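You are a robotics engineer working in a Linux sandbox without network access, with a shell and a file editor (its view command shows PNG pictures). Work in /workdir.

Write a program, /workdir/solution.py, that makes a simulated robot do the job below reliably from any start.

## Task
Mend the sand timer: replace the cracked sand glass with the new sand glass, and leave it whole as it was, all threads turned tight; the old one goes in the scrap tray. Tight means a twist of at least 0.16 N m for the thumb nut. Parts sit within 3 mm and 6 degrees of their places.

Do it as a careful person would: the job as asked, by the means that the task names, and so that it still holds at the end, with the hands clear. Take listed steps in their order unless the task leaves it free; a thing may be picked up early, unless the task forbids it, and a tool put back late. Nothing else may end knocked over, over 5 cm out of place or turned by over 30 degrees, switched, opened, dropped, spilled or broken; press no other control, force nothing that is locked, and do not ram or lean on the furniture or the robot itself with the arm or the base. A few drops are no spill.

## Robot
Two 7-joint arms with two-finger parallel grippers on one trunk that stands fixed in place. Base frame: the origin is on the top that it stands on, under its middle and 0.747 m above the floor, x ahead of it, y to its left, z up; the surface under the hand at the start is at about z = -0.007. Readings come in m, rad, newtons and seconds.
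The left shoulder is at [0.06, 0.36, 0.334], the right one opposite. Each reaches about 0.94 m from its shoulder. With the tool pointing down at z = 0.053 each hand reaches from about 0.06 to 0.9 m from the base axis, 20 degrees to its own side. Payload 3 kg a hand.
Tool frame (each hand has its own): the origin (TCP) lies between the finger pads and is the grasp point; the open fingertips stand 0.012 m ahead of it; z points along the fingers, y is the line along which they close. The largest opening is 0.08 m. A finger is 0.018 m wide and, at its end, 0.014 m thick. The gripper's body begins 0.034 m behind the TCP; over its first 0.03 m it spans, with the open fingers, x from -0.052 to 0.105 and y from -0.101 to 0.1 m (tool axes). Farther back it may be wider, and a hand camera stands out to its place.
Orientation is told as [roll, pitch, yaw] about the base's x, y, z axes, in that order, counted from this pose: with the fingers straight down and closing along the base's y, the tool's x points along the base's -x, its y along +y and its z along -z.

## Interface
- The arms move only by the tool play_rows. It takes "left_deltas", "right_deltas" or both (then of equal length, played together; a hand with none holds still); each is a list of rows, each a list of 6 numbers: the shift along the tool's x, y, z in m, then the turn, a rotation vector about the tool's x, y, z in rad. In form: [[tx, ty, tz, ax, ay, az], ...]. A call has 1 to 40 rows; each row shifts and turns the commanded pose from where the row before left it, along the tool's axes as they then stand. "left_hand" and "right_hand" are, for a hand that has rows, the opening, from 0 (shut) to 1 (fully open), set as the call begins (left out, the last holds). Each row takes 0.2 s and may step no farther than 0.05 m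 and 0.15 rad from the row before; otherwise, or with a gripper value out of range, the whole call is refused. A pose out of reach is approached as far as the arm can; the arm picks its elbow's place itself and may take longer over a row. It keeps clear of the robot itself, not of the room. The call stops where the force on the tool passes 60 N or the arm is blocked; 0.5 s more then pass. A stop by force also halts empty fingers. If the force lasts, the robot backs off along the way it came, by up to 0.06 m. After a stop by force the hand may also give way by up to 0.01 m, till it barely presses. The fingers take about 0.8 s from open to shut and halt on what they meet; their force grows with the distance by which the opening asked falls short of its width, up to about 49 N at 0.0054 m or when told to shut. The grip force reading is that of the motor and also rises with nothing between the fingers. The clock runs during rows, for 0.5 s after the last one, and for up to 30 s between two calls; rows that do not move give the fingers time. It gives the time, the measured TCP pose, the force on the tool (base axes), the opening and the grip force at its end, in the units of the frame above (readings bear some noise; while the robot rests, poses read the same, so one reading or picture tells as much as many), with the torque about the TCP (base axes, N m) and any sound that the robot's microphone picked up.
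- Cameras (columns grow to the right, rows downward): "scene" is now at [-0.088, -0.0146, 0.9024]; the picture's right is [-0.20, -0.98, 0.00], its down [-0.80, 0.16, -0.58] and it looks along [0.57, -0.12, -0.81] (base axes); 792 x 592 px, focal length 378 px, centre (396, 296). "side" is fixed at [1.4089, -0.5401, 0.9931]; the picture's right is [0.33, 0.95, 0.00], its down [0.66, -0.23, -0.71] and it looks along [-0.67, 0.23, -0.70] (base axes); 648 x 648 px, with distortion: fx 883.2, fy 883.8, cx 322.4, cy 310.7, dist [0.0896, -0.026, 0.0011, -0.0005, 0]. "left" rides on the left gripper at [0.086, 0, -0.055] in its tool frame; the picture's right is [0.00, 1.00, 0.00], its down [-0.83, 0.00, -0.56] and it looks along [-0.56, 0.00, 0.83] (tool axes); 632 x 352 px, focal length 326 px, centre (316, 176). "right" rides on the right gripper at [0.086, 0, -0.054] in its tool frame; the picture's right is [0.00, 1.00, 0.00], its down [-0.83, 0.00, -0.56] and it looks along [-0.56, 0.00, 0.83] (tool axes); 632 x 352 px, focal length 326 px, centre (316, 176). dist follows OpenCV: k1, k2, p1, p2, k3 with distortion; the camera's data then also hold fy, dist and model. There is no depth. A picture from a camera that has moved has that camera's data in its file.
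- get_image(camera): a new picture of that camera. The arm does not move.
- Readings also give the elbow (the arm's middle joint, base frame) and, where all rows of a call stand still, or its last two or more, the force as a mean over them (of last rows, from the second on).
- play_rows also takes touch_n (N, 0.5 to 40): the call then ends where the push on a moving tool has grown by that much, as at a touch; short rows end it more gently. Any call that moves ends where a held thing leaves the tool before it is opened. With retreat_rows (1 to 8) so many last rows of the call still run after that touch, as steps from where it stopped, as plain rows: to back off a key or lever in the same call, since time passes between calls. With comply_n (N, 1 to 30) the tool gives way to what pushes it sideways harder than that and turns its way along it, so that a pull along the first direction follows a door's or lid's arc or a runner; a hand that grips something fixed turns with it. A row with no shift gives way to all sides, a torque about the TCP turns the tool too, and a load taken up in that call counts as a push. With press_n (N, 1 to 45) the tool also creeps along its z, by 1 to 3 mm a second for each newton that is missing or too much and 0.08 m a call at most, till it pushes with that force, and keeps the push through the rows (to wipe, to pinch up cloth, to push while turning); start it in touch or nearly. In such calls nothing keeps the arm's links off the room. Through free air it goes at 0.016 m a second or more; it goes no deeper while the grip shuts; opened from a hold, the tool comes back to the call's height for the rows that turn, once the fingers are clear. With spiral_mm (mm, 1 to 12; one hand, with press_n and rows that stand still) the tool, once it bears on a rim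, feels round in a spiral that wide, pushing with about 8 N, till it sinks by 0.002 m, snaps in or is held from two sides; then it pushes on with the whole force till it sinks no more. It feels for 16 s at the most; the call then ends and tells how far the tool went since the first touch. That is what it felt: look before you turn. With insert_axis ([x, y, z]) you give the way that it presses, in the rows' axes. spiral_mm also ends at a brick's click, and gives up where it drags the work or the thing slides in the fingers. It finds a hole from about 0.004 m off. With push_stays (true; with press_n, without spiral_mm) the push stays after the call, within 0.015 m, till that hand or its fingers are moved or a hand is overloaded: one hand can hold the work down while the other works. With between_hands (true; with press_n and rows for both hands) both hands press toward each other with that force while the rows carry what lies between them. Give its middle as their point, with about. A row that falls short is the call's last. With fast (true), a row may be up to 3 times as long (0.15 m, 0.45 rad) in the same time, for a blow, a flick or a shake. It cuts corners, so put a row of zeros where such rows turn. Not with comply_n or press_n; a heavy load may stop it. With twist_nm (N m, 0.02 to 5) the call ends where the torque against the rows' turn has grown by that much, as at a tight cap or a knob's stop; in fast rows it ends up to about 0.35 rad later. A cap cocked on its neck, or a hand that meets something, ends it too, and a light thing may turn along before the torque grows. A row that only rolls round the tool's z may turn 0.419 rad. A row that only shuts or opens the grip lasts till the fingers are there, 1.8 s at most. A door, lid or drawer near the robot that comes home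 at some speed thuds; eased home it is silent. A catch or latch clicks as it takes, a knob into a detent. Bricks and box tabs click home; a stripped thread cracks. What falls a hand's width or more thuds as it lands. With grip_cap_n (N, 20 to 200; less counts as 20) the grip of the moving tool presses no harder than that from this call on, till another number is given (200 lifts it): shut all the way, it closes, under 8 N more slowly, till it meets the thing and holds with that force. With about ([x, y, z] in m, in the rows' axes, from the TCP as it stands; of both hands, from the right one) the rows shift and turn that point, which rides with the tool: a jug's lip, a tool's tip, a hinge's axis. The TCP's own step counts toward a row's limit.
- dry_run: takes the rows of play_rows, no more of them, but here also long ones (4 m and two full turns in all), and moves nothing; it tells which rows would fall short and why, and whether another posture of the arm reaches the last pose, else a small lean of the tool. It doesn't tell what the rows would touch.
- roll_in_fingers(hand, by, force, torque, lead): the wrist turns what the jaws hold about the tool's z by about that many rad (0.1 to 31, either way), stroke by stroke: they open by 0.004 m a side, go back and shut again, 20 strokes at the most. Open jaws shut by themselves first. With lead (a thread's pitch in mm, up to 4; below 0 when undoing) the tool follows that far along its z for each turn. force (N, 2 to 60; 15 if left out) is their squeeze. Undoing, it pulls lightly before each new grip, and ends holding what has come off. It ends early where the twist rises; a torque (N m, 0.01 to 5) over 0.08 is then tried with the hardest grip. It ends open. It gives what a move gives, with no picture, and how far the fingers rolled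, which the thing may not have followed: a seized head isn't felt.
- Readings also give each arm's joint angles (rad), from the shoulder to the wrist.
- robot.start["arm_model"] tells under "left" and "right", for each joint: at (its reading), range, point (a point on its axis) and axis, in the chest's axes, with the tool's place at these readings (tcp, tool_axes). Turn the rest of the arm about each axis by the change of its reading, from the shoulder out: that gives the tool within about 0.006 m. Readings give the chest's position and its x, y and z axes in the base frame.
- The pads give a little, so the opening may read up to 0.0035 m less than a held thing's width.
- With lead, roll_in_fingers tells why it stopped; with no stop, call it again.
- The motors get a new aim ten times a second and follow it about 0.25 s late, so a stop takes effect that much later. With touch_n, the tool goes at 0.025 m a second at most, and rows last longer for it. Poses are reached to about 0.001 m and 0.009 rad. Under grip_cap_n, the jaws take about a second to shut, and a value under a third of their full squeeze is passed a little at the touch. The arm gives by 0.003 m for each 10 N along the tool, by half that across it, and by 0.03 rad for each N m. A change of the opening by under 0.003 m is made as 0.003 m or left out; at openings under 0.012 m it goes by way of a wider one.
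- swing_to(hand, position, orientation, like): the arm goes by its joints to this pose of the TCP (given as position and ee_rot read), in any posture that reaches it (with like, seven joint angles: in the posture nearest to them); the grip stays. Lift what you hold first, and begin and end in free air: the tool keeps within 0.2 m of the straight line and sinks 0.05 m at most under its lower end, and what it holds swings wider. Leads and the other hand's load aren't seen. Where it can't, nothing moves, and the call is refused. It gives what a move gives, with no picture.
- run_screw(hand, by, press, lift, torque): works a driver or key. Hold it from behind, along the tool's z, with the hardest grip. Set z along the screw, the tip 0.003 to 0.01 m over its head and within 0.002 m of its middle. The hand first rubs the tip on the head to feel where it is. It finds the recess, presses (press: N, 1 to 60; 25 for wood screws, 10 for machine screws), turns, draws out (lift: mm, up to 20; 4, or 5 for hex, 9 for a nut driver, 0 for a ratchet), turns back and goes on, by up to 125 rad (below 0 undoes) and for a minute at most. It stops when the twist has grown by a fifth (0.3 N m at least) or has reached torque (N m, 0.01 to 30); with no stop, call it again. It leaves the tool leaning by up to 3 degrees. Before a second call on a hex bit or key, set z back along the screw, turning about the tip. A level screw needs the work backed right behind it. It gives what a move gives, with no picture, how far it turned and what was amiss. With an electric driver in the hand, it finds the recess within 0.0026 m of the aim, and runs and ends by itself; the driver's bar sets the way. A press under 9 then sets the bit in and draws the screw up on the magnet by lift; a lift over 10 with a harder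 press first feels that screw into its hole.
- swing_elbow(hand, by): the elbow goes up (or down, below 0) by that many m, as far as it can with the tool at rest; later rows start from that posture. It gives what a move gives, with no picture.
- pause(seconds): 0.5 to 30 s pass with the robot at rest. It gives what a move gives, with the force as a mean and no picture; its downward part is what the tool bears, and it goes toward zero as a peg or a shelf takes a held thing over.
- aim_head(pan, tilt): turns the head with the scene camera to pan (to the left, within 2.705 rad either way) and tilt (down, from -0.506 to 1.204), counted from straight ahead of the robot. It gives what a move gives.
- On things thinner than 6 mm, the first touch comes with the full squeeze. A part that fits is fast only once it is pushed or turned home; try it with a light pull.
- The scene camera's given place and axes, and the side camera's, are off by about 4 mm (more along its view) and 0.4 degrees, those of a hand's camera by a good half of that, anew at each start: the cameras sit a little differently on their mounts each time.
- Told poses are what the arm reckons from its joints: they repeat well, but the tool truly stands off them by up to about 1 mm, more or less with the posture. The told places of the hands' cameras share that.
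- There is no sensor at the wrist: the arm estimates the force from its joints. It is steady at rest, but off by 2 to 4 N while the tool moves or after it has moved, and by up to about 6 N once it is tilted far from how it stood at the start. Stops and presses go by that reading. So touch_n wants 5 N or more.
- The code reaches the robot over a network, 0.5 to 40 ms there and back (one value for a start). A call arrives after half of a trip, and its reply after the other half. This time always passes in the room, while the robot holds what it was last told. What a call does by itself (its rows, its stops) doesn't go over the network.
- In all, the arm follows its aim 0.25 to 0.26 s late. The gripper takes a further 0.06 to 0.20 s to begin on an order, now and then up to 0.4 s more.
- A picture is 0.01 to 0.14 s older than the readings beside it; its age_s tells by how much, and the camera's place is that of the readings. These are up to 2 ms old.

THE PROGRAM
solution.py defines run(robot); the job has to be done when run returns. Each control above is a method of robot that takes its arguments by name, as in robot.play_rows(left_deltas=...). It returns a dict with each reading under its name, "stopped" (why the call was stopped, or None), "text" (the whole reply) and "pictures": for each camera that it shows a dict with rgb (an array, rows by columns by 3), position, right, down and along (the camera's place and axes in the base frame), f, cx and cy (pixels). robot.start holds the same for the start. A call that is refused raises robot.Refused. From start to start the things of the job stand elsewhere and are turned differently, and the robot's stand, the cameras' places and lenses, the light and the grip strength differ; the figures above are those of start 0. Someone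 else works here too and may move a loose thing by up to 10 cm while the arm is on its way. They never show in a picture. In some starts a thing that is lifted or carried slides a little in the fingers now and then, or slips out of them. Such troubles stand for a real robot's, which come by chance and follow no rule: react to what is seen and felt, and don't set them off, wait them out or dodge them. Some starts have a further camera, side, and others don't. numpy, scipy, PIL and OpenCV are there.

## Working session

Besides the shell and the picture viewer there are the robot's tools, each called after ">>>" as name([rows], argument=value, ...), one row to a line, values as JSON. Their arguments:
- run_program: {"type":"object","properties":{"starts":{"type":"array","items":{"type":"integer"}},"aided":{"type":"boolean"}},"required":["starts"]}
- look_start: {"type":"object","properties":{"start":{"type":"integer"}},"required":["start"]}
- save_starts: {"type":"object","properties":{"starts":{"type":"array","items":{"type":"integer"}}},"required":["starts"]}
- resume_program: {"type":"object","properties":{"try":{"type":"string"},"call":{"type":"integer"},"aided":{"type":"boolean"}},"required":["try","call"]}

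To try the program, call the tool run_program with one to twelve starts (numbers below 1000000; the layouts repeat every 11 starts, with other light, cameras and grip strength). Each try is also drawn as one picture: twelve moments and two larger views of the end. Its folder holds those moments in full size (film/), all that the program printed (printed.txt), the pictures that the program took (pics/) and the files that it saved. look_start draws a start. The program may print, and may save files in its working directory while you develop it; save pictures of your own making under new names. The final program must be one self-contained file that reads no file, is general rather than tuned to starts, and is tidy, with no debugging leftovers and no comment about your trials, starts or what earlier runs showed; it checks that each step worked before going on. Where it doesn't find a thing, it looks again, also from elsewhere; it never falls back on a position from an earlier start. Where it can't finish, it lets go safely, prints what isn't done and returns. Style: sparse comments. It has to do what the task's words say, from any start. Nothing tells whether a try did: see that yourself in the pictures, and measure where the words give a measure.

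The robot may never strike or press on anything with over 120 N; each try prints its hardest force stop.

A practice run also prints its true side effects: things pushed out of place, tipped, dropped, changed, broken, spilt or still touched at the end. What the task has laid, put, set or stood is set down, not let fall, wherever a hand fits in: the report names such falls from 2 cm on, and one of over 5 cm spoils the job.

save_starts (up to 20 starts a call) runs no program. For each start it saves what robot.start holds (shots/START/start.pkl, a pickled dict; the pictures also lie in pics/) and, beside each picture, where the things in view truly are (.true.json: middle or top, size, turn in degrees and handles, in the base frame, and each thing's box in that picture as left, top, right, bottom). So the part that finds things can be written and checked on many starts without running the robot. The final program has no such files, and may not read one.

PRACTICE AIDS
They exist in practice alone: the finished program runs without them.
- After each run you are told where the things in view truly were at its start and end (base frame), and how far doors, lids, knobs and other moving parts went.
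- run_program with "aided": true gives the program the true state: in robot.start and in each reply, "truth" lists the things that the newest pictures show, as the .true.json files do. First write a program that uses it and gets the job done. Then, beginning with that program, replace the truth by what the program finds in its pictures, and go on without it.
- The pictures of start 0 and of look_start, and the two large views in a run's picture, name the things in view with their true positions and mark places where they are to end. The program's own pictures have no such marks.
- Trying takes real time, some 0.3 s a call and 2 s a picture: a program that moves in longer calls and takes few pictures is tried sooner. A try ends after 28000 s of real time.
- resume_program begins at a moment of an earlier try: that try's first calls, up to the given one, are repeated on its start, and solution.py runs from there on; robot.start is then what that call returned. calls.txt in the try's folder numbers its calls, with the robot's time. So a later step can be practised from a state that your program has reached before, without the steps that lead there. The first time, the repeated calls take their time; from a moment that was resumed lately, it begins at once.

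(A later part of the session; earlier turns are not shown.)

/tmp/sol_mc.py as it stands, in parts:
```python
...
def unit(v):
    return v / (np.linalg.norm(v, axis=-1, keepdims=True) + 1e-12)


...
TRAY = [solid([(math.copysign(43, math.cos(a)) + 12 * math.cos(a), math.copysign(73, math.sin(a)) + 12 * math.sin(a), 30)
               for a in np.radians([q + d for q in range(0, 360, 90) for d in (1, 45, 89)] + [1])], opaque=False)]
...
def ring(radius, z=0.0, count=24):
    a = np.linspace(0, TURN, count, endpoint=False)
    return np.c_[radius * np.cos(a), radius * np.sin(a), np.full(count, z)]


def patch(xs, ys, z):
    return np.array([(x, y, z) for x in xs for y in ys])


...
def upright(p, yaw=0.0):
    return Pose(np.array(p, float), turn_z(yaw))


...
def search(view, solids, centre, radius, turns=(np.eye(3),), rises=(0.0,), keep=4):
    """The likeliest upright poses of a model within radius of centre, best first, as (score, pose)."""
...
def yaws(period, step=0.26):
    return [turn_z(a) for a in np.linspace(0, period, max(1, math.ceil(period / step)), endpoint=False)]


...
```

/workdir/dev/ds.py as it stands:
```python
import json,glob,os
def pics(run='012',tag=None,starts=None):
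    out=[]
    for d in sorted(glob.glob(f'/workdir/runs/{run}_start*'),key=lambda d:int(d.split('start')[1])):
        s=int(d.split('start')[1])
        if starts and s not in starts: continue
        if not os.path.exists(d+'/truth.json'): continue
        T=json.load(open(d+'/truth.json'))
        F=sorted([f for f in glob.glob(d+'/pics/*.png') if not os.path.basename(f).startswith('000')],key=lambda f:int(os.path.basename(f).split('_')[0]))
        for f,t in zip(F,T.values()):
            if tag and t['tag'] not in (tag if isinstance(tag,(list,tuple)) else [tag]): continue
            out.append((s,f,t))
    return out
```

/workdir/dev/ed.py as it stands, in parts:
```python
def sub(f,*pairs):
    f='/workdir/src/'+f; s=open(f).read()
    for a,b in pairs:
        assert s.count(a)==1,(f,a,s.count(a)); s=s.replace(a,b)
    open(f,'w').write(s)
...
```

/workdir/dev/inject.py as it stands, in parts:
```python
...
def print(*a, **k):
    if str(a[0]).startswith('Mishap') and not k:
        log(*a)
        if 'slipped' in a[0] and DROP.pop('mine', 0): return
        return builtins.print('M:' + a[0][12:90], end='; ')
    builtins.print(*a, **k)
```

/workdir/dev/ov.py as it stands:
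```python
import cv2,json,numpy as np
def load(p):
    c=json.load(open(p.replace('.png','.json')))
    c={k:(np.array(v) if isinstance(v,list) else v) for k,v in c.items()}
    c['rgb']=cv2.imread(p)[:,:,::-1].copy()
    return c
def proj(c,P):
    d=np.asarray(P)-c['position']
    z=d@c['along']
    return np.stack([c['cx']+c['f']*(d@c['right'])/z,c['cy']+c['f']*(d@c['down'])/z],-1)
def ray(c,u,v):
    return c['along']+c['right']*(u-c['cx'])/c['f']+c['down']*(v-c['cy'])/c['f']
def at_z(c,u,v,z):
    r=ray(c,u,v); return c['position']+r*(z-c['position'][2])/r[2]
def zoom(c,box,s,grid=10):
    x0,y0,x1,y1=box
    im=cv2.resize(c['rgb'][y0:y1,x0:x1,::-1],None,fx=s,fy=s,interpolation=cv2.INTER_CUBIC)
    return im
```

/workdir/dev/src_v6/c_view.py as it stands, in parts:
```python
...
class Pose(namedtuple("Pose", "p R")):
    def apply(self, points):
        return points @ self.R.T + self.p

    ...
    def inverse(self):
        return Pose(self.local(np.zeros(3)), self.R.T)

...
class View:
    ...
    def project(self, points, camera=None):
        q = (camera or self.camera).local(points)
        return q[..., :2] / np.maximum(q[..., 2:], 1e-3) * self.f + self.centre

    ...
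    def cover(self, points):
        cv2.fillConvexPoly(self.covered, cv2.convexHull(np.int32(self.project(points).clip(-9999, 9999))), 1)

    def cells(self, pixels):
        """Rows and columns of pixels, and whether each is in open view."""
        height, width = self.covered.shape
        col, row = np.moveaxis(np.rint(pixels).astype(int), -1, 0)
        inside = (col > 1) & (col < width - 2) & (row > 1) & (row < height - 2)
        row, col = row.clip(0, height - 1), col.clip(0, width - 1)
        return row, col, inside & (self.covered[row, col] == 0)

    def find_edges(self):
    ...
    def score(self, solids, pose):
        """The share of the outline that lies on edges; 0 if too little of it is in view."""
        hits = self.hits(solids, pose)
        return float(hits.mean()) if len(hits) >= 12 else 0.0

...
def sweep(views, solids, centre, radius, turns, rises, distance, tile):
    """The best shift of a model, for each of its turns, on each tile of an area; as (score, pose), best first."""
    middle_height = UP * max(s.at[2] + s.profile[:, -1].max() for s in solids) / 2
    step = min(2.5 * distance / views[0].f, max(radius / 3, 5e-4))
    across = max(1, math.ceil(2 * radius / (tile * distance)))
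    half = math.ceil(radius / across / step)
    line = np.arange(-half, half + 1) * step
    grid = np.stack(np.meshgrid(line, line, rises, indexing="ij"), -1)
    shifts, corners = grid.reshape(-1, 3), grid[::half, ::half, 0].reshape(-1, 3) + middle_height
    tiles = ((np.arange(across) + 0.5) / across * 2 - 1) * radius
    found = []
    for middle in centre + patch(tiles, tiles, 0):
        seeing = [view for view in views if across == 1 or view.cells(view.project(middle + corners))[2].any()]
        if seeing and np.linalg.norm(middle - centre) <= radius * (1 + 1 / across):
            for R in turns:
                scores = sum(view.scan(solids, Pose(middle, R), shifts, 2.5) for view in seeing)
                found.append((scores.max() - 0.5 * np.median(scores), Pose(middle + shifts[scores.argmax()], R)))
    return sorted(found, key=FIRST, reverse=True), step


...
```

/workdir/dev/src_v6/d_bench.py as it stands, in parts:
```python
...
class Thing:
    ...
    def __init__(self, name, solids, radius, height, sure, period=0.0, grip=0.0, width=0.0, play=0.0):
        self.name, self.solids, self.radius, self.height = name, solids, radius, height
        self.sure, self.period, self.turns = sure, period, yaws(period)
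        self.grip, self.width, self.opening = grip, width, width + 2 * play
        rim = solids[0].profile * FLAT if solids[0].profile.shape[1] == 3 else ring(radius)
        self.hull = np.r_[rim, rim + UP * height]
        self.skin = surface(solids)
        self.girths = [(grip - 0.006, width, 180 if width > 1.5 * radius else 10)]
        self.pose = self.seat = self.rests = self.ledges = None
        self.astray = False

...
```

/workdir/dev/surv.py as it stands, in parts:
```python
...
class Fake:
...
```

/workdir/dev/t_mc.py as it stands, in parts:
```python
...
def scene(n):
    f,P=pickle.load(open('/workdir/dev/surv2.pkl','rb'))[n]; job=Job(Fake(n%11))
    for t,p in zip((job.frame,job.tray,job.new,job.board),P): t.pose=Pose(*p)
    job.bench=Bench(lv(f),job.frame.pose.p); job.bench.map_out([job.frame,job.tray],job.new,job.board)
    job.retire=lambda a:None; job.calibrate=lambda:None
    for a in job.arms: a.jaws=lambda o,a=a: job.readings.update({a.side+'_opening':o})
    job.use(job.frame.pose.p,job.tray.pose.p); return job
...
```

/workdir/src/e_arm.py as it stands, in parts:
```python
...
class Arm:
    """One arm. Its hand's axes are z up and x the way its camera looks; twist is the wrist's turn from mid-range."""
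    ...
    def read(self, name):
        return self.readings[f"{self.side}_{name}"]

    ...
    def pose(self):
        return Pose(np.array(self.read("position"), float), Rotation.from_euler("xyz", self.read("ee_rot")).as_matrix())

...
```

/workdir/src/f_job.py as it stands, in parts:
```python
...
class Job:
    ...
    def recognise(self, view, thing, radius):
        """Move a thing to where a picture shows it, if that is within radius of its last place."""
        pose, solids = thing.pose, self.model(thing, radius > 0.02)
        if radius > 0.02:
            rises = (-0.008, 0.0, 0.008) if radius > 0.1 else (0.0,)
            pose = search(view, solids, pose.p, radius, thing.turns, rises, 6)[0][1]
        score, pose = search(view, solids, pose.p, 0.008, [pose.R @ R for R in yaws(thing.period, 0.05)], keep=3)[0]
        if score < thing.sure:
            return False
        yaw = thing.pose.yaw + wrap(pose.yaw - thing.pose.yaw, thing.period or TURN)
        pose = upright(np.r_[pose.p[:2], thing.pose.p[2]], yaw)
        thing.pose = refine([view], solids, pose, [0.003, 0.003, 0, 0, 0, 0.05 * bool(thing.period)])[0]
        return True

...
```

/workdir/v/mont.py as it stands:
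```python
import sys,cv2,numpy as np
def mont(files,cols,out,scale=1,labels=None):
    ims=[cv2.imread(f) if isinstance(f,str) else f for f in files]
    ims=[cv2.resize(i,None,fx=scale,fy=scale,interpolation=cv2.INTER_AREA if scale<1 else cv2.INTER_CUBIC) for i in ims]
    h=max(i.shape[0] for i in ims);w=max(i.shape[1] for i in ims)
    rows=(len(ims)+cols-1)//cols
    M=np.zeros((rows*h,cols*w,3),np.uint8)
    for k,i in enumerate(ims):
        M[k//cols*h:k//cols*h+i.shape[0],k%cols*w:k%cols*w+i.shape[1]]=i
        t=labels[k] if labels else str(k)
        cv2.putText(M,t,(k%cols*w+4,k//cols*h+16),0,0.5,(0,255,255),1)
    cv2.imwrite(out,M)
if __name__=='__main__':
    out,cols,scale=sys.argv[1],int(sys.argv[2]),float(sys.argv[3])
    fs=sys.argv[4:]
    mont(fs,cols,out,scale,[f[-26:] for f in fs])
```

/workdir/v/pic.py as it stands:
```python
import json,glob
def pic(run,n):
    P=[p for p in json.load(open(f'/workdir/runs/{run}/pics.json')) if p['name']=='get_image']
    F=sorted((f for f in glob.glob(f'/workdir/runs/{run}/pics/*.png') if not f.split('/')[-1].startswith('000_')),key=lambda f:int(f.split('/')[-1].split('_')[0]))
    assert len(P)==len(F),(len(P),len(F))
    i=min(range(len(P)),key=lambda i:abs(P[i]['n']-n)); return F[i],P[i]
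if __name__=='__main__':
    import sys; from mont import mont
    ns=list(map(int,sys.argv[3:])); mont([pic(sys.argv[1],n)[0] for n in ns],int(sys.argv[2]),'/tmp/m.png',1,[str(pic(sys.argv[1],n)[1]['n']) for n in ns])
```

>>> run_program(starts=[33,34,35,36,37,38,39,40,41,42,43])

```text
start 33: the program ran to its end; ended at 1075 s after 751 calls; force stops 0; side effects: none; picture: runs/045_start33/film.png
truly, at the start (base frame, m): timer frame middle [0.501, -0.275, 0.078], turned 107.0 degrees; new sand glass middle [0.351, 0.007, 0.059], turned 42.0 degrees; top plate middle [0.501, -0.275, 0.157], turned 107.0 degrees; thumb nut middle [0.458, -0.288, 0.164], turned 107.0 degrees; thumb nut middle [0.534, -0.306, 0.164], turned 107.0 degrees; thumb nut middle [0.511, -0.232, 0.164], turned 107.0 degrees; cracked sand glass middle [0.501, -0.275, 0.081], turned 107.0 degrees; scrap tray top [0.726, -0.397, -0.003], turned 141.0 degrees; timer leaflet middle [0.331, -0.377, 0.126], turned 131.0 degrees; spares board middle [0.322, 0.069, 0.0], turned 137.0 degrees
truly, at the end (base frame, m): timer frame middle [0.515, -0.275, 0.078], turned 36.0 degrees; new sand glass middle [0.351, 0.007, 0.059], turned 42.0 degrees; cork cup middle [0.737, -0.237, -0.001], turned 66.0 degrees; top plate middle [0.44, -0.1, 0.006], turned 19.0 degrees; thumb nut middle [0.481, 0.0, 0.003], turned -66.0 degrees; thumb nut middle [0.52, -0.06, 0.003], turned -150.0 degrees; thumb nut middle [0.54, -0.019, 0.003], turned -162.0 degrees; cracked sand glass middle [0.621, -0.16, 0.051], turned -142.0 degrees; scrap tray top [0.726, -0.397, -0.003], turned 141.0 degrees
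Mishap: the second thumb nut slipped out of the fingers
Mishap: the scrap tray can't be made out
Mishap: the scrap tray can't be made out
Mishap: the scrap tray can't be made out
Mishap: the scrap tray can't be made out
Mishap: the scrap tray can't be made out
Mishap: the scrap tray can't be made out
Mishap: the scrap tray can't be made out
Stopped: the scrap tray can't be made out
Not done: the cracked glass isn't in the scrap tray; the new glass isn't in its place; the cup isn't in its place; the top plate isn't in its place; the first thumb nut hasn't been tightened; the second thumb nut hasn't been tightened; the third thumb nut hasn't been tightened

start 34: the program ran to its end; ended at 1025 s after 706 calls; force stops 0; side effects: none; picture: runs/045_start34/film.png
truly, at the start (base frame, m): timer frame middle [0.441, -0.2, 0.083], turned 115.0 degrees; new sand glass middle [0.322, -0.063, 0.064], turned 76.0 degrees; top plate middle [0.441, -0.2, 0.161], turned 115.0 degrees; thumb nut middle [0.401, -0.219, 0.168], turned 115.0 degrees; thumb nut middle [0.478, -0.225, 0.168], turned 115.0 degrees; thumb nut middle [0.445, -0.155, 0.168], turned 115.0 degrees; cracked sand glass middle [0.441, -0.2, 0.086], turned 115.0 degrees; scrap tray top [0.67, -0.399, 0.002], turned 137.0 degrees; scrap tray middle [0.67, -0.399, 0.013], turned 137.0 degrees
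truly, at the end (base frame, m): timer frame middle [0.447, -0.199, 0.083], turned 18.0 degrees; new sand glass middle [0.322, -0.063, 0.064], turned 76.0 degrees; cork cup middle [0.68, -0.24, 0.003], turned -22.0 degrees; top plate middle [0.641, -0.58, 0.011], turned 36.0 degrees; thumb nut middle [0.661, -0.16, 0.008], turned -128.0 degrees; thumb nut middle [0.26, 0.201, 0.008], turned -116.0 degrees; thumb nut middle [0.72, -0.5, 0.008], turned 119.0 degrees; cracked sand glass middle [0.539, -0.319, 0.056], turned 131.0 degrees; scrap tray top [0.67, -0.399, 0.002], turned 137.0 degrees
Mishap: the scrap tray can't be made out
Mishap: the scrap tray can't be made out
Mishap: the scrap tray can't be made out
Mishap: the scrap tray can't be made out
Mishap: the scrap tray can't be made out
Mishap: the scrap tray can't be made out
Mishap: the scrap tray can't be made out
Stopped: the scrap tray can't be made out
Not done: the cracked glass isn't in the scrap tray; the new glass isn't in its place; the cup isn't in its place; the top plate isn't in its place; the first thumb nut hasn't been tightened; the second thumb nut hasn't been tightened; the third thumb nut hasn't been tightened

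start 35: the program ran to its end; ended at 1087 s after 782 calls; force stops 0; side effects: none; picture: runs/045_start35/film.png
truly, at the start (base frame, m): timer frame middle [0.363, 0.07, 0.081], turned 110.0 degrees; new sand glass middle [0.436, 0.281, 0.062], turned -157.0 degrees; top plate middle [0.363, 0.07, 0.159], turned 110.0 degrees; thumb nut middle [0.321, 0.055, 0.166], turned 110.0 degrees; thumb nut middle [0.398, 0.041, 0.166], turned 110.0 degrees; thumb nut middle [0.371, 0.114, 0.166], turned 110.0 degrees; cracked sand glass middle [0.363, 0.07, 0.084], turned 110.0 degrees; scrap tray top [0.39, -0.261, 0.0], turned 54.0 degrees; spares board middle [0.472, 0.321, 0.003], turned 75.0 degrees
truly, at the end (base frame, m): timer frame middle [0.369, 0.063, 0.081], turned -68.0 degrees; new sand glass middle [0.436, 0.281, 0.062], turned -157.0 degrees; cork cup middle [0.52, -0.08, 0.001], turned -68.0 degrees; top plate middle [0.42, -0.099, 0.009], turned 27.0 degrees; thumb nut middle [0.561, -0.02, 0.006], turned 75.0 degrees; thumb nut middle [0.541, -0.22, 0.006], turned 82.0 degrees; thumb nut middle [0.501, -0.159, 0.006], turned 112.0 degrees; cracked sand glass middle [0.518, 0.082, 0.054], turned 79.0 degrees; scrap tray top [0.39, -0.261, 0.0], turned 54.0 degrees; polishing cloth middle [0.35, 0.616, 0.023], its own corners [[0.365, 0.6, -0.003], [0.334, 0.709, 0.004], [0.324, 0.558, 0.048], [0.322, 0.499, -0.003]], 19% lying open
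Mishap: the scrap tray can't be made out
Mishap: the scrap tray can't be made out
Mishap: the scrap tray can't be made out
Mishap: the scrap tray can't be made out
Mishap: the scrap tray can't be made out
Mishap: the scrap tray can't be made out
Mishap: the scrap tray can't be made out
Stopped: the scrap tray can't be made out
Not done: the cracked glass isn't in the scrap tray; the new glass isn't in its place; the cup isn't in its place; the top plate isn't in its place; the first thumb nut hasn't been tightened; the second thumb nut hasn't been tightened; the third thumb nut hasn't been tightened

start 36: the program ran to its end; ended at 1111 s after 757 calls; force stops 0; side effects: none; picture: runs/045_start36/film.png
truly, at the start (base frame, m): timer frame middle [0.544, 0.058, 0.081], turned 61.0 degrees; new sand glass middle [0.501, 0.269, 0.062], turned -107.0 degrees; top plate middle [0.544, 0.058, 0.16], turned 61.0 degrees; thumb nut middle [0.504, 0.079, 0.167], turned 61.0 degrees; thumb nut middle [0.545, 0.013, 0.167], turned 61.0 degrees; thumb nut middle [0.582, 0.081, 0.167], turned 61.0 degrees; cracked sand glass middle [0.544, 0.058, 0.084], turned 61.0 degrees; scrap tray top [0.497, -0.222, 0.0], turned 103.0 degrees; spares board middle [0.509, 0.312, 0.003], turned 89.0 degrees; scrap tray middle [0.497, -0.222, 0.011], turned 103.0 degrees
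truly, at the end (base frame, m): timer frame middle [0.549, 0.064, 0.081], turned -62.0 degrees; new sand glass middle [0.501, 0.269, 0.062], turned -107.0 degrees; cork cup middle [0.4, 0.12, 0.002], turned 28.0 degrees; top plate middle [0.4, 0.001, 0.009], turned -34.0 degrees; thumb nut middle [0.38, -0.139, 0.006], turned 121.0 degrees; thumb nut middle [0.46, -0.1, 0.006], turned 0.0 degrees; thumb nut middle [0.518, -0.078, 0.006], turned 143.0 degrees; cracked sand glass middle [0.34, -0.079, 0.054], turned -9.0 degrees; scrap tray top [0.497, -0.222, 0.0], turned 103.0 degrees; polishing cloth middle [0.352, 0.603, 0.023], its own corners [[0.367, 0.587, -0.003], [0.336, 0.697, 0.004], [0.325, 0.545, 0.049], [0.323, 0.487, -0.003]], 19% lying open
Mishap: the scrap tray can't be made out
Mishap: the scrap tray can't be made out
Mishap: the scrap tray can't be made out
Mishap: the scrap tray can't be made out
Mishap: the scrap tray can't be made out
Mishap: the scrap tray can't be made out
Mishap: the scrap tray can't be made out
Stopped: the scrap tray can't be made out
Not done: the cracked glass isn't in the scrap tray; the new glass isn't in its place; the cup isn't in its place; the top plate isn't in its place; the first thumb nut hasn't been tightened; the second thumb nut hasn't been tightened; the third thumb nut hasn't been tightened

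start 37: the program ran to its end; ended at 1166 s after 833 calls; force stops 0; side effects: none; picture: runs/045_start37/film.png
truly, at the start (base frame, m): timer frame middle [0.36, 0.055, 0.083], turned 123.0 degrees; new sand glass middle [0.419, 0.228, 0.064], turned 56.0 degrees; top plate middle [0.36, 0.054, 0.161], turned 123.0 degrees; thumb nut middle [0.322, 0.03, 0.168], turned 123.0 degrees; thumb nut middle [0.4, 0.034, 0.168], turned 123.0 degrees; thumb nut middle [0.357, 0.099, 0.168], turned 123.0 degrees; cracked sand glass middle [0.36, 0.055, 0.086], turned 123.0 degrees; scrap tray top [0.414, -0.284, 0.002], turned 112.0 degrees; scrap tray middle [0.414, -0.284, 0.013], turned 112.0 degrees; spares board middle [0.439, 0.283, 0.005], turned 97.0 degrees
truly, at the end (base frame, m): timer frame middle [0.367, 0.061, 0.083], turned -54.0 degrees; new sand glass middle [0.419, 0.228, 0.064], turned 56.0 degrees; cork cup middle [0.541, -0.06, 0.004], turned -32.0 degrees; top plate middle [0.421, -0.099, 0.011], turned -9.0 degrees; thumb nut middle [0.56, -0.221, 0.008], turned 94.0 degrees; thumb nut middle [0.56, -0.3, 0.008], turned -166.0 degrees; thumb nut middle [0.52, -0.159, 0.008], turned 114.0 degrees; cracked sand glass middle [0.519, 0.061, 0.056], turned 69.0 degrees; scrap tray top [0.414, -0.284, 0.002], turned 112.0 degrees
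Mishap: the scrap tray can't be made out
Mishap: the scrap tray can't be made out
Mishap: the scrap tray can't be made out
Mishap: the scrap tray can't be made out
Mishap: the scrap tray can't be made out
Mishap: the scrap tray can't be made out
Mishap: the scrap tray can't be made out
Stopped: the scrap tray can't be made out
Not done: the cracked glass isn't in the scrap tray; the new glass isn't in its place; the cup isn't in its place; the top plate isn't in its place; the first thumb nut hasn't been tightened; the second thumb nut hasn't been tightened; the third thumb nut hasn't been tightened

start 38: the program ran to its end; ended at 1064 s after 722 calls; force stops 0; side effects: none; picture: runs/045_start38/film.png
truly, at the start (base frame, m): timer frame middle [0.472, -0.207, 0.081], turned 170.0 degrees; new sand glass middle [0.343, 0.013, 0.061], turned 110.0 degrees; top plate middle [0.472, -0.207, 0.159], turned 170.0 degrees; thumb nut middle [0.465, -0.251, 0.166], turned 170.0 degrees; thumb nut middle [0.514, -0.191, 0.166], turned 170.0 degrees; thumb nut middle [0.437, -0.178, 0.166], turned 170.0 degrees; cracked sand glass middle [0.472, -0.207, 0.083], turned 170.0 degrees; scrap tray top [0.754, -0.346, -0.001], turned 108.0 degrees; timer leaflet middle [0.278, -0.292, 0.128], turned 137.0 degrees
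truly, at the end (base frame, m): timer frame middle [0.484, -0.199, 0.081], turned 129.0 degrees; new sand glass middle [0.343, 0.013, 0.061], turned 110.0 degrees; cork cup middle [0.6, -0.402, 0.001], turned -164.0 degrees; top plate middle [0.72, -0.2, 0.008], turned 89.0 degrees; thumb nut middle [0.721, -0.5, 0.005], turned -109.0 degrees; thumb nut middle [0.661, -0.1, 0.005], turned -55.0 degrees; thumb nut middle [0.661, -0.481, 0.005], turned -116.0 degrees; cracked sand glass middle [0.618, -0.152, 0.053], turned 171.0 degrees; scrap tray top [0.754, -0.346, -0.001], turned 108.0 degrees; scrap tray middle [0.754, -0.346, 0.01], turned 108.0 degrees; timer leaflet middle [0.278, -0.292, 0.128], turned 137.0 degrees; spares board middle [0.354, 0.063, 0.002], turned 112.0 degrees
Mishap: the top plate slipped out of the fingers
Mishap: the scrap tray can't be made out
Mishap: the scrap tray can't be made out
Mishap: the scrap tray can't be made out
Mishap: the scrap tray can't be made out
Mishap: the scrap tray can't be made out
Mishap: the scrap tray can't be made out
Mishap: the scrap tray can't be made out
Stopped: the scrap tray can't be made out
Stopped: 
Not done: the cracked glass isn't in the scrap tray; the new glass isn't in its place; the cup isn't in its place; the top plate isn't in its place; the first thumb nut hasn't been tightened; the second thumb nut hasn't been tightened; the third thumb nut hasn't been tightened

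start 39: the program ran to its end; ended at 1006 s after 702 calls; force stops 0; side effects: none; picture: runs/045_start39/film.png
truly, at the start (base frame, m): timer frame middle [0.425, -0.062, 0.077], turned 112.0 degrees; new sand glass middle [0.54, 0.219, 0.058], turned 4.0 degrees; top plate middle [0.425, -0.062, 0.155], turned 112.0 degrees; thumb nut middle [0.383, -0.079, 0.162], turned 112.0 degrees; thumb nut middle [0.46, -0.089, 0.162], turned 112.0 degrees; thumb nut middle [0.431, -0.017, 0.162], turned 112.0 degrees; cracked sand glass middle [0.425, -0.062, 0.08], turned 112.0 degrees; scrap tray top [0.502, -0.276, -0.004], turned 67.0 degrees; scrap tray middle [0.502, -0.276, 0.007], turned 67.0 degrees
truly, at the end (base frame, m): timer frame middle [0.427, -0.06, 0.077], turned 20.0 degrees; new sand glass middle [0.54, 0.219, 0.058], turned 4.0 degrees; cork cup middle [0.34, -0.18, -0.003], turned -66.0 degrees; top plate middle [0.442, -0.4, 0.005], turned -69.0 degrees; thumb nut middle [0.54, 0.121, 0.002], turned -108.0 degrees; thumb nut middle [0.5, -0.5, 0.002], turned 85.0 degrees; thumb nut middle [0.581, 0.1, 0.002], turned -162.0 degrees; cracked sand glass middle [0.48, 0.08, 0.05], turned 128.0 degrees; scrap tray top [0.502, -0.276, -0.004], turned 67.0 degrees; polishing cloth middle [0.359, 0.565, 0.019], its own corners [[0.374, 0.549, -0.007], [0.343, 0.658, 0.0], [0.332, 0.507, 0.044], [0.33, 0.448, -0.007]], 19% lying open
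Mishap: the scrap tray can't be made out
Mishap: the scrap tray can't be made out
Mishap: the scrap tray can't be made out
Mishap: the scrap tray can't be made out
Mishap: the scrap tray can't be made out
Mishap: the scrap tray can't be made out
Mishap: the scrap tray can't be made out
Stopped: the scrap tray can't be made out
Not done: the cracked glass isn't in the scrap tray; the new glass isn't in its place; the cup isn't in its place; the top plate isn't in its place; the first thumb nut hasn't been tightened; the second thumb nut hasn't been tightened; the third thumb nut hasn't been tightened

start 40: the program ran to its end; ended at 1078 s after 739 calls; force stops 0; side effects: none; picture: runs/045_start40/film.png
truly, at the start (base frame, m): timer frame middle [0.499, 0.13, 0.081], turned 133.0 degrees; new sand glass middle [0.411, 0.318, 0.061], turned -158.0 degrees; top plate middle [0.499, 0.13, 0.159], turned 133.0 degrees; thumb nut middle [0.466, 0.099, 0.166], turned 133.0 degrees; thumb nut middle [0.542, 0.117, 0.166], turned 133.0 degrees; thumb nut middle [0.488, 0.174, 0.166], turned 133.0 degrees; cracked sand glass middle [0.499, 0.13, 0.083], turned 133.0 degrees; scrap tray top [0.49, -0.223, -0.001], turned 104.0 degrees; scrap tray middle [0.49, -0.223, 0.01], turned 104.0 degrees; spares board middle [0.44, 0.363, 0.002], turned 88.0 degrees
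truly, at the end (base frame, m): timer frame middle [0.498, 0.133, 0.081], turned -77.0 degrees; new sand glass middle [0.411, 0.318, 0.061], turned -158.0 degrees; cork cup middle [0.5, 0.561, 0.001], turned 28.0 degrees; top plate middle [0.421, -0.06, 0.008], turned -45.0 degrees; thumb nut middle [0.581, -0.101, 0.005], turned 46.0 degrees; thumb nut middle [0.58, 0.521, 0.005], turned -178.0 degrees; thumb nut middle [0.522, -0.12, 0.005], turned 125.0 degrees; cracked sand glass middle [0.541, -0.04, 0.053], turned -1.0 degrees; scrap tray top [0.49, -0.223, -0.001], turned 104.0 degrees; polishing cloth middle [0.338, 0.627, 0.023], its own corners [[0.353, 0.612, -0.004], [0.319, 0.72, 0.004], [0.312, 0.569, 0.048], [0.311, 0.51, -0.004]], 19% lying open
Mishap: the scrap tray can't be made out
Mishap: the scrap tray can't be made out
Mishap: the scrap tray can't be made out
Mishap: the scrap tray can't be made out
Mishap: the scrap tray can't be made out
Mishap: the scrap tray can't be made out
Mishap: the scrap tray can't be made out
Stopped: the scrap tray can't be made out
Not done: the cracked glass isn't in the scrap tray; the new glass isn't in its place; the cup isn't in its place; the top plate isn't in its place; the first thumb nut hasn't been tightened; the second thumb nut hasn't been tightened; the third thumb nut hasn't been tightened

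start 41: the program ran to its end; ended at 1025 s after 703 calls; force stops 0; side effects: none; picture: runs/045_start41/film.png
truly, at the start (base frame, m): timer frame middle [0.498, -0.215, 0.075], turned 59.0 degrees; new sand glass middle [0.362, -0.012, 0.056], turned -26.0 degrees; top plate middle [0.498, -0.215, 0.154], turned 59.0 degrees; thumb nut middle [0.459, -0.192, 0.161], turned 59.0 degrees; thumb nut middle [0.497, -0.26, 0.16], turned 59.0 degrees; thumb nut middle [0.537, -0.193, 0.161], turned 59.0 degrees; cracked sand glass middle [0.498, -0.215, 0.078], turned 59.0 degrees; scrap tray top [0.661, -0.448, -0.006], turned 126.0 degrees; timer leaflet middle [0.249, -0.305, 0.123], turned 130.0 degrees; spares board middle [0.33, 0.028, -0.003], turned 119.0 degrees; scrap tray middle [0.661, -0.448, 0.005], turned 126.0 degrees
truly, at the end (base frame, m): timer frame middle [0.501, -0.218, 0.075], turned 13.0 degrees; new sand glass middle [0.362, -0.012, 0.056], turned -26.0 degrees; cork cup middle [0.741, -0.32, -0.004], turned 42.0 degrees; top plate middle [0.68, -0.62, 0.003], turned 34.0 degrees; thumb nut middle [0.74, -0.52, 0.0], turned -118.0 degrees; thumb nut middle [0.421, -0.12, 0.0], turned 114.0 degrees; thumb nut middle [0.72, -0.219, 0.0], turned -157.0 degrees; cracked sand glass middle [0.64, -0.279, 0.048], turned 155.0 degrees; scrap tray top [0.661, -0.448, -0.006], turned 126.0 degrees
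Mishap: the scrap tray can't be made out
Mishap: the scrap tray can't be made out
Mishap: the scrap tray can't be made out
Mishap: the scrap tray can't be made out
Mishap: the scrap tray can't be made out
Mishap: the scrap tray can't be made out
Mishap: the scrap tray can't be made out
Stopped: the scrap tray can't be made out
Not done: the cracked glass isn't in the scrap tray; the new glass isn't in its place; the cup isn't in its place; the top plate isn't in its place; the first thumb nut hasn't been tightened; the second thumb nut hasn't been tightened; the third thumb nut hasn't been tightened

start 42: the program ran to its end; ended at 1060 s after 740 calls; force stops 0; side effects: none; picture: runs/045_start42/film.png
truly, at the start (base frame, m): timer frame middle [0.448, -0.053, 0.076], turned 48.0 degrees; new sand glass middle [0.372, 0.283, 0.057], turned 82.0 degrees; top plate middle [0.448, -0.053, 0.154], turned 48.0 degrees; thumb nut middle [0.415, -0.023, 0.161], turned 48.0 degrees; thumb nut middle [0.439, -0.097, 0.161], turned 48.0 degrees; thumb nut middle [0.491, -0.039, 0.161], turned 48.0 degrees; cracked sand glass middle [0.448, -0.053, 0.079], turned 48.0 degrees; scrap tray top [0.517, -0.245, -0.005], turned 63.0 degrees; scrap tray middle [0.517, -0.245, 0.006], turned 63.0 degrees
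truly, at the end (base frame, m): timer frame middle [0.447, -0.052, 0.076], turned 21.0 degrees; new sand glass middle [0.372, 0.283, 0.057], turned 82.0 degrees; cork cup middle [0.56, -0.421, -0.004], turned -70.0 degrees; top plate middle [0.442, -0.4, 0.004], turned -69.0 degrees; thumb nut middle [0.48, 0.18, 0.001], turned -155.0 degrees; thumb nut middle [0.62, -0.36, 0.001], turned -179.0 degrees; thumb nut middle [0.54, 0.16, 0.001], turned -147.0 degrees; cracked sand glass middle [0.52, 0.081, 0.049], turned 125.0 degrees; scrap tray top [0.517, -0.245, -0.005], turned 63.0 degrees
Mishap: the scrap tray can't be made out
Mishap: the scrap tray can't be made out
Mishap: the scrap tray can't be made out
Mishap: the scrap tray can't be made out
Mishap: the scrap tray can't be made out
Mishap: the scrap tray can't be made out
Mishap: the scrap tray can't be made out
Stopped: the scrap tray can't be made out
Not done: the cracked glass isn't in the scrap tray; the new glass isn't in its place; the cup isn't in its place; the top plate isn't in its place; the first thumb nut hasn't been tightened; the second thumb nut hasn't been tightened; the third thumb nut hasn't been tightened

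start 43: the program ran to its end; ended at 1223 s after 812 calls; force stops 0; side effects: none; picture: runs/045_start43/film.png
truly, at the start (base frame, m): timer frame middle [0.503, 0.062, 0.079], turned 133.0 degrees; new sand glass middle [0.433, 0.357, 0.06], turned 76.0 degrees; top plate middle [0.503, 0.062, 0.157], turned 133.0 degrees; thumb nut middle [0.47, 0.031, 0.164], turned 133.0 degrees; thumb nut middle [0.546, 0.049, 0.164], turned 133.0 degrees; thumb nut middle [0.493, 0.106, 0.164], turned 133.0 degrees; cracked sand glass middle [0.503, 0.062, 0.082], turned 133.0 degrees; scrap tray top [0.514, -0.151, -0.002], turned 130.0 degrees; spares board middle [0.418, 0.416, 0.001], turned 95.0 degrees; scrap tray middle [0.514, -0.151, 0.009], turned 130.0 degrees
truly, at the end (base frame, m): timer frame middle [0.502, 0.062, 0.079], turned 37.0 degrees; new sand glass middle [0.433, 0.357, 0.06], turned 76.0 degrees; cork cup middle [0.54, -0.299, 0.0], turned 100.0 degrees; top plate middle [0.42, -0.059, 0.007], turned 115.0 degrees; thumb nut middle [0.44, -0.339, 0.004], turned -157.0 degrees; thumb nut middle [0.501, -0.379, 0.004], turned -155.0 degrees; thumb nut middle [0.441, -0.279, 0.004], turned -178.0 degrees; cracked sand glass middle [0.407, 0.179, 0.052], turned 4.0 degrees; scrap tray top [0.514, -0.151, -0.002], turned 130.0 degrees
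Mishap: the second thumb nut slipped out of the fingers
Mishap: the scrap tray can't be made out
Mishap: the scrap tray can't be made out
Mishap: the scrap tray can't be made out
Mishap: the scrap tray can't be made out
Mishap: the scrap tray can't be made out
Mishap: the scrap tray can't be made out
Mishap: the scrap tray can't be made out
Stopped: the scrap tray can't be made out
Not done: the cracked glass isn't in the scrap tray; the new glass isn't in its place; the cup isn't in its place; the top plate isn't in its place; the first thumb nut hasn't been tightened; the second thumb nut hasn't been tightened; the third thumb nut hasn't been tightened
```

```bash
cd /workdir; cat /tmp/mc.txt; cat > /tmp/t.py <<'EOF'
exec(open('/workdir/dev/t_mc.py').read().split("def parkall")[0])
from pic import pic
job=scene(6); v=lv(pic('044_start28',589)[0]); t=job.tray; t.pose=upright([.4812,-.2688,-.0084],math.radians(67.5))
r=search(v,TRAY,t.pose.p,0.1,t.turns,(0.0,),6); print([(round(s,2),p.p.round(3),round(math.degrees(p.yaw))) for s,p in r])
for k in range(3): print(job.recognise(v,t,0.1),t.pose.p.round(4),math.degrees(t.pose.yaw))
EOF
export OMP_NUM_THREADS=1 OPENBLAS_NUM_THREADS=1; python /tmp/t.py; ls runs/045_start39/pics/*.png | sort -t/ -k4 -n | tail -5
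```

```text
0: 0/11X 0/21X 90/21rr. 90/15X 180/5X | 0/18r. 0/23r. 180/8rrr. | 90/12rr. 90/5rr. 90/19rr. 68/18r. | 90/5rr. 90/8r. 90/14r. 68/10r. (205s)
1: 0/21r. 0/6rr. 90/11X 90/16X 180/9rr. | 0/8X 0/17X 180/22X | 90/2r. 90/24rr. 90/10rr. 68/15r. | 90/8rr. 90/16rr. 90/13r. 68/8r. (201s)
2: 0/15r. 0/17r. 90/17r. 90/9r. 180/1rr. | 0/10r. 0/13r. 180/12rr. | 90/3X 90/9ll. 90/7r. 68/7r. | 90/5ll. 90/3r. 90/9rr. 68/2l. (37s)
3: 0/2r. 0/9r. 90/17rr. 90/23r. 180/4rr. | 0/12r. 0/2r. 180/17rr. | 90/12r. 90/12r. 90/8r. 68/14r. | 90/10ll. 90/11r. 90/17ll. 68/17l. (34s)
4: 0/2r. 0/16r. 90/5r. 90/8r. 180/23rr. | 0/12r. 0/6r. 180/13rr. | 90/2X 90/10rr. 90/16r. 68/19r. | 90/11r. 90/17ll. 90/3rr. 68/2r. (36s)
5: 0/24r. 0/23r. 90/13r. 90/2rr. 180/3rr. | 0/22r. 0/23r. 180/11X | 90/22r. 90/22r. 90/19rr. 68/4rr. | 90/22r. 90/10r. 90/0X 68/7r. (46s)
6: 0/3r. 0/10r. 90/10rr. 90/18rr. 180/16rr. | 0/13r. 0/1r. 180/0rr. | 90/9r. 90/1r. 90/9r. 68/19r. | 90/19rrl. 90/2rrr. 90/23rrr. 68/21rr. (67s)
7: 0/24rl. 0/16rl. 90/24r. 90/13r. 180/14rr. | 0/19r. 0/3l. 180/12rr. | 90/9r. 90/14r. 90/15r. 68/21r. | 90/16l. 90/9l. 90/0ll. 68/13ll. (22s)
8: 0/17r. 0/11X 90/24r. 90/3X 180/1X | 0/2r. 0/24r. 180/19rr. | 90/22rr. 90/19rrlr. 90/24r. 68/17r. | 90/14r. 90/3r. 90/24r. 68/21r. (80s)
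9: 0/12r. 0/7r. 90/15r. 90/13r. 180/7rr. | 0/7r. 0/11r. 180/11rr. | 90/13R 90/15r. 90/10r. 68/14r. | 90/22r. 90/16r. 90/8rr. 68/22l. (62s)
10: 0/24r. 0/21r. 90/10r. 90/9r. 180/16rr. | 0/22l. 0/6r. 180/19llr. | 90/16r. 90/7r. 90/12r. 68/7rr. | 90/1rlr. 90/21l. 90/1rlr. 68/19rr. (44s)
[(0.74, array([ 0.5  , -0.279, -0.01 ]), 68), (0.74, array([ 0.5  , -0.279, -0.01 ]), 68), (0.43, array([ 0.521, -0.288, -0.007]), 68), (0.39, array([ 0.406, -0.359, -0.008]), 67), (0.36, array([ 0.424, -0.248, -0.007]), 67), (0.36, array([ 0.424, -0.248, -0.007]), 67)]
True [ 0.499  -0.2785 -0.0084] 67.58050880793107
True [ 0.499  -0.2785 -0.0084] 67.58050897796171
True [ 0.499  -0.2785 -0.0084] 67.58050890143527
runs/045_start39/pics/736_right.png
runs/045_start39/pics/739_right.png
runs/045_start39/pics/741_right.png
runs/045_start39/pics/743_right.png
runs/045_start39/pics/745_right.png
```

```bash
cd /workdir; grep -n "def sight" -A14 solution.py; grep -n "def scrap" -A6 solution.py; tail -32 runs/045_start39/calls.txt | cut -c1-100 | head -16; cd v; python -c "
from mont import mont
import glob
F=sorted(glob.glob('/workdir/runs/045_start39/pics/*.png'),key=lambda f:int(f.split('/')[-1].split('_')[0])); print(len(F),[f[-14:] for f in F[-60:]])"
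```

```text
865:    def sight(self, thing, station, radius=0.008):
866-        """Go to station(), a pose near the thing, until the thing is seen from there where it is thought to be."""
867-        for _ in range(5):
868-            self.travel(station())
869-            view, before = self.look(), thing.pose
870-            if not self.recognise(view, thing, radius):
871-                if not self.recognise(view, thing, 0.04):
872-                    self.seek(thing)
873-            elif np.linalg.norm(thing.pose.p - before.p) < 0.006:
874-                return view
875-        raise thing.doubt("can't be made out")
876-
877-    def pinpoint(self, thing, station):
878-        """Come to station() by way of a view at right angles, since a camera is sure only across its view."""
879-        arm, solids = self.arm, self.model(thing)
1135:    def scrap(self, part):
1136-        arm, tray = self.arm, self.tray
1137-        self.sight(tray, lambda: self.raised(arm.twisted(tray.pose.p, arm.sign * 0.8) @ upright([-0.04, 0, 0.18])), 0.1)
1138-        place = tray.pose.apply(UP * 0.004)
1139-        self.put(part, place, self.roomiest(place + UP * part.grip, ANY_HEADING, tray).yaw)
1140-
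1141-    def fit(self, part):
671 949.2 s play_rows
672 950.8 s play_rows
673 950.8 s get_image
674 953.9 s play_rows
675 953.9 s get_image
676 956.2 s play_rows
677 958.1 s play_rows
678 959.0 s play_rows
679 960.6 s play_rows
680 961.5 s play_rows
681 961.5 s get_image
682 964.0 s play_rows
683 965.5 s play_rows
684 965.5 s get_image
685 968.6 s play_rows
686 968.6 s get_image
147 ['/507_right.png', '/514_right.png', '/516_right.png', '/524_right.png', '/526_right.png', '/533_right.png', '/535_right.png', '/542_right.png', '/544_right.png', '/552_right.png', '/554_right.png', '/557_right.png', '/560_right.png', '/566_right.png', '/574_right.png', '/581_right.png', '/584_right.png', '/592_right.png', '/602_right.png', '/608_right.png', '/610_right.png', '/621_right.png', '/629_right.png', '/634_right.png', '/637_right.png', '/647_right.png', '/649_right.png', '/651_right.png', '/653_right.png', '/655_right.png', '/661_right.png', '/664_right.png', '/666_right.png', '/668_right.png', '/670_right.png', '/675_right.png', '/677_right.png', '/680_right.png', '/682_right.png', '/685_right.png', '/691_right.png', '/693_right.png', '/695_right.png', '/697_right.png', '/700_right.png', '/706_right.png', '/708_right.png', '/710_right.png', '/712_right.png', '/715_right.png', '/720_right.png', '/722_right.png', '/725_right.png', '/728_right.png', '/730_right.png', '/736_right.png', '/739_right.png', '/741_right.png', '/743_right.png', '/745_right.png']
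```

```bash
cd /workdir; sed -n 8,30p dev/vis.py; cd v; python -c "
from mont import mont
N=[647,649,651,653]
mont(['/workdir/runs/045_start39/pics/%d_right.png'%n for n in N],2,'/tmp/m.png',1,list(map(str,N)))"
```

```text
def draw(v,items,s=2,edges=False,box=None):
    im=cv2.resize(v.rgb[:,:,::-1],None,fx=s,fy=s,interpolation=cv2.INTER_CUBIC)
    if edges:
        v.find_edges()
        for u in v.edges: cv2.circle(im,tuple(np.int32((u+0.5)*s)),0,(255,255,0),-1)
    for so,po in items:
        pts,n,e,gap=v.match(so,po)
        for u,g in zip(v.project(po.apply(pts)),gap): cv2.circle(im,tuple(np.int32((u+0.5)*s)),1,(0,255,0) if g<1.6 else (0,0,255),-1)
    if box: im=im[box[1]*s:box[3]*s,box[0]*s:box[2]*s]
    return im
def T(t,name,i=0): return [x for x in t['truth'] if x['name']==name][i]
def tframe(t):
    f=T(t,'timer frame'); return upright(np.array(f['centre'])-[0,0,0.0853],math.radians(f['yaw']+90))
def timer(nuts=(0,1,2)):
    s=moved(DISC,UP*PLATE_Z)+FRAME
    for k in nuts: s=s+moved(NUT,POSTS[k]+UP*NUT_Z)
    return s
def grid(r,step,rz=0,sz=None):
    a=np.arange(-r,r+1e-9,step); z=np.arange(-rz,rz+1e-9,sz or step)
    return np.stack(np.meshgrid(a,a,z),-1).reshape(-1,3)
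def single(v,S,p,r=0.009,rz=0.009):
    g=grid(r,0.001,rz,0.0015); sc=v.scan(S,p,g,2.5); p=Pose(p.p+g[sc.argmax()],p.R)
    return refine([v],S,p,[.003,.003,.003,0,0,.05])[0]
```

View /tmp/m.png

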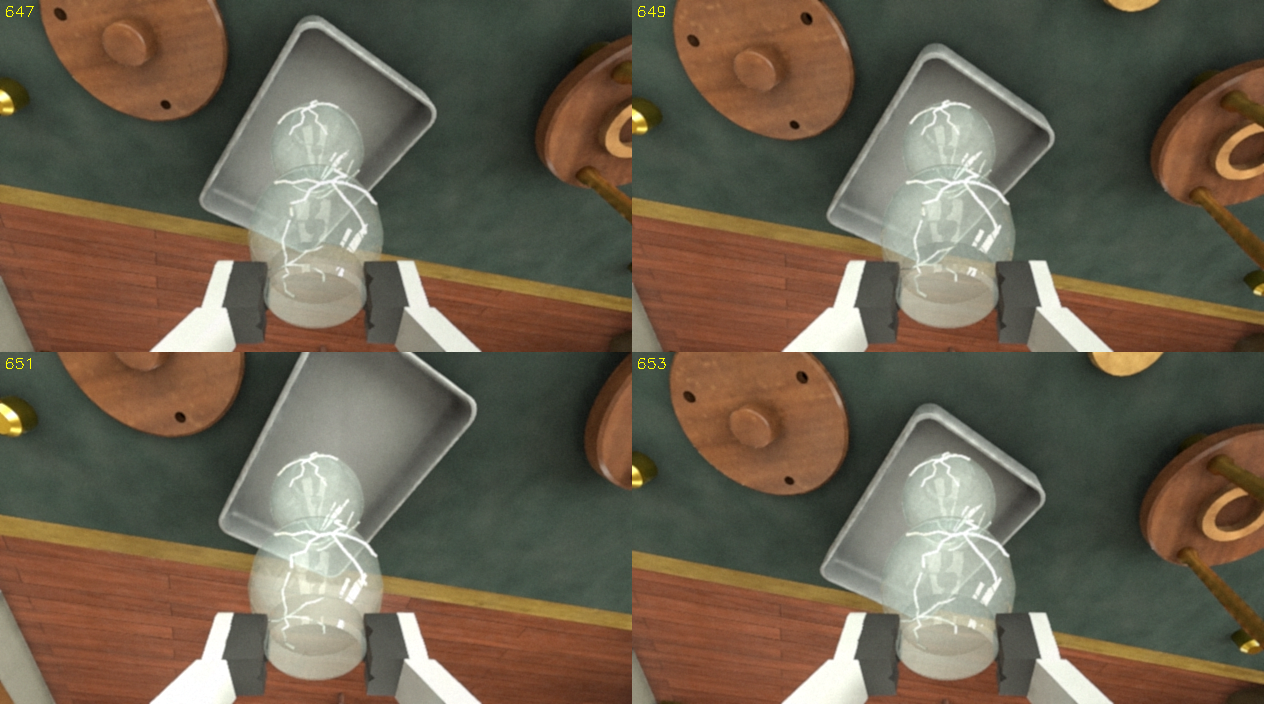

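```bash
cd /workdir; cat > dev/t_tray.py <<'EOF'
exec(open('/workdir/dev/t_mc.py').read().split("def parkall")[0])
from pic import pic
import re
def handview(f,load,held,opening):
    v=lv(f); R=np.array([[0,1,0],[-.83,0,-.56],[-.56,0,.83]]).T*Arm.FLIP[:,None]
    v.hand=v.camera@Pose(np.array([-.086,0,.054]),Rotation.from_matrix(R).as_matrix()).inverse(); half=opening/2
    finger = np.r_[patch([-0.011, 0.011], [half - 0.001, half + 0.016], -0.014), patch([-0.011, 0.011], [half - 0.001, half + 0.017], 0.002), patch([-0.014, 0.014], [half + 0.002, half + 0.036], 0.034)]
    for side in (1, -1): v.cover(v.hand.apply(finger * [1, side, 1]))
    for s in load.solids: v.cover((v.hand @ held).apply(s.at + np.concatenate([ring(r + 0.002, z) for r, z in s.profile])))
    return v
rng=np.random.default_rng(0)
for s in range(22,33):
    job=Job(Fake(s%11)); n=int(re.findall(r'recognise view(\d+) scrap',open(f'/workdir/runs/044_start{s}/log.txt').read())[-1]); f,p=pic(f'044_start{s}',n)
    v=handview(f,job.old,upright([0,0,-.118]),.03); tr=[x for x in p['truth'] if x['name']=='scrap tray'][0]; c=np.array(tr.get('top') or tr['centre']); t=job.tray
    z=float(re.findall(r'scrap tray -> True \S+ \[\S+,(\S+)\]',open(f'/workdir/runs/044_start{s}/log.txt').read())[-1])/1000; out=[]
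    for d in (0,0.02,0.02,0.05):
        t.pose=upright(np.r_[c[:2]+d*unit(rng.normal(size=2)),z],math.radians(tr['yaw'])); ok=job.recognise(v,t,0.1); out.append('%s %.1f s%.2f'%(ok,1000*np.linalg.norm((t.pose.p-c)[:2]),v.score(TRAY,t.pose)))
    print(s,out)
EOF
export OMP_NUM_THREADS=1 OPENBLAS_NUM_THREADS=1; python dev/t_tray.py | head -4
cat > /tmp/e1.py <<'EOF'
exec(open('/workdir/dev/ed.py').read())
sub('c_view.py',('''    def cells(self, pixels):
        """Rows and columns of pixels, and whether each is in open view."""
        height, width = self.covered.shape
        col, row = np.moveaxis(np.rint(pixels).astype(int), -1, 0)
        inside = (col > 1) & (col < width - 2) & (row > 1) & (row < height - 2)
        row, col = row.clip(0, height - 1), col.clip(0, width - 1)
        return row, col, inside & (self.covered[row, col] == 0)
''','''    def frames(self, pixels):
        (height, width), col, row = self.covered.shape, pixels[..., 0], pixels[..., 1]
        return (col > 1.5) & (col < width - 2.5) & (row > 1.5) & (row < height - 2.5)

    def cells(self, pixels):
        """Rows and columns of pixels, and whether each is in open view."""
        height, width = self.covered.shape
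        col, row = np.moveaxis(np.rint(pixels).astype(int), -1, 0)
        row, col = row.clip(0, height - 1), col.clip(0, width - 1)
        return row, col, self.frames(pixels) & (self.covered[row, col] == 0)
'''),
("view.cells(view.project(middle + corners))[2].any()]","view.frames(view.project(middle + corners)).any()]"))
EOF
python /tmp/e1.py; echo after; python dev/t_tray.py
```

```text
22 ['False 0.0 s0.48', 'True 4.1 s0.74', 'True 4.1 s0.74', 'True 4.1 s0.74']
23 ['True 25.7 s0.36', 'True 2.8 s0.82', 'True 2.8 s0.82', 'True 2.8 s0.82']
24 ['True 22.3 s0.50', 'True 1.6 s0.86', 'True 1.6 s0.86', 'True 1.6 s0.86']
25 ['True 47.2 s0.77', 'True 1.8 s0.93', 'True 51.7 s0.75', 'True 43.6 s0.78']
after
22 ['True 4.1 s0.74', 'True 4.1 s0.74', 'True 4.1 s0.74', 'True 4.1 s0.74']
23 ['True 2.8 s0.82', 'True 2.8 s0.82', 'True 2.8 s0.82', 'True 2.8 s0.82']
24 ['True 1.6 s0.86', 'True 1.6 s0.86', 'True 1.6 s0.86', 'True 1.6 s0.86']
25 ['True 47.2 s0.77', 'True 1.8 s0.93', 'True 51.7 s0.75', 'True 38.1 s0.79']
26 ['True 2.0 s0.92', 'True 2.5 s0.90', 'True 2.0 s0.92', 'True 2.5 s0.90']
27 ['True 4.6 s0.64', 'True 6.5 s0.69', 'True 6.5 s0.69', 'True 4.6 s0.64']
28 ['True 4.0 s0.76', 'True 4.0 s0.76', 'True 4.0 s0.76', 'True 2.0 s0.65']
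29 ['True 41.1 s0.77', 'True 43.6 s0.79', 'True 43.6 s0.79', 'True 41.1 s0.77']
30 ['True 3.9 s0.88', 'True 3.9 s0.88', 'True 3.9 s0.88', 'True 3.9 s0.88']
31 ['False 0.0 s0.28', 'False 20.0 s0.28', 'False 20.0 s0.00', 'True 1.4 s0.61']
32 ['True 2.1 s0.62', 'True 6.1 s0.57', 'True 2.1 s0.62', 'True 2.1 s0.62']
```

```bash
cd /workdir; cat > /tmp/e1.py <<'EOF'
exec(open('/workdir/dev/ed.py').read())
sub('f_job.py',("pose = search(view, solids, pose.p, radius, thing.turns, rises, 6)[0][1]","pose = search(view, solids, pose.p, radius, [pose.R @ R for R in thing.turns], rises, 6)[0][1]"))
sub('d_bench.py',("sure, period, yaws(period)","sure, period, yaws(period, 0.26 if radius < 0.08 else 0.1)"))
EOF
python /tmp/e1.py; sed -i "s/math.radians(tr\['yaw'\])); ok/math.radians(tr['yaw']+rng.normal()*(1+300*d))); ok/" dev/t_tray.py; export OMP_NUM_THREADS=1 OPENBLAS_NUM_THREADS=1; time python dev/t_tray.py
```

```text
22 ['True 4.1 s0.74', 'True 4.1 s0.74', 'True 4.1 s0.74', 'True 4.1 s0.74']
23 ['True 2.8 s0.81', 'True 3.5 s0.60', 'True 2.8 s0.82', 'True 2.8 s0.82']
24 ['True 1.6 s0.86', 'True 4.1 s0.68', 'True 1.6 s0.86', 'True 1.6 s0.86']
25 ['True 5.2 s0.92', 'True 5.2 s0.92', 'True 1.8 s0.93', 'True 1.8 s0.93']
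26 ['True 2.0 s0.92', 'True 2.0 s0.92', 'True 2.0 s0.92', 'True 2.5 s0.90']
27 ['True 3.8 s0.67', 'True 4.6 s0.64', 'True 3.8 s0.67', 'True 3.8 s0.67']
28 ['True 3.9 s0.83', 'True 3.9 s0.83', 'True 3.9 s0.83', 'True 3.9 s0.83']
29 ['True 2.9 s0.90', 'True 2.9 s0.90', 'True 2.9 s0.90', 'True 2.9 s0.90']
30 ['True 3.9 s0.88', 'True 3.9 s0.88', 'True 3.9 s0.88', 'True 3.9 s0.88']
31 ['True 4.1 s0.71', 'True 4.1 s0.71', 'True 4.1 s0.71', 'True 1.4 s0.61']
32 ['True 2.1 s0.62', 'True 2.1 s0.62', 'True 2.1 s0.62', 'True 2.1 s0.62']
real	3m9.702s
user	3m5.704s
sys	0m3.968s
```

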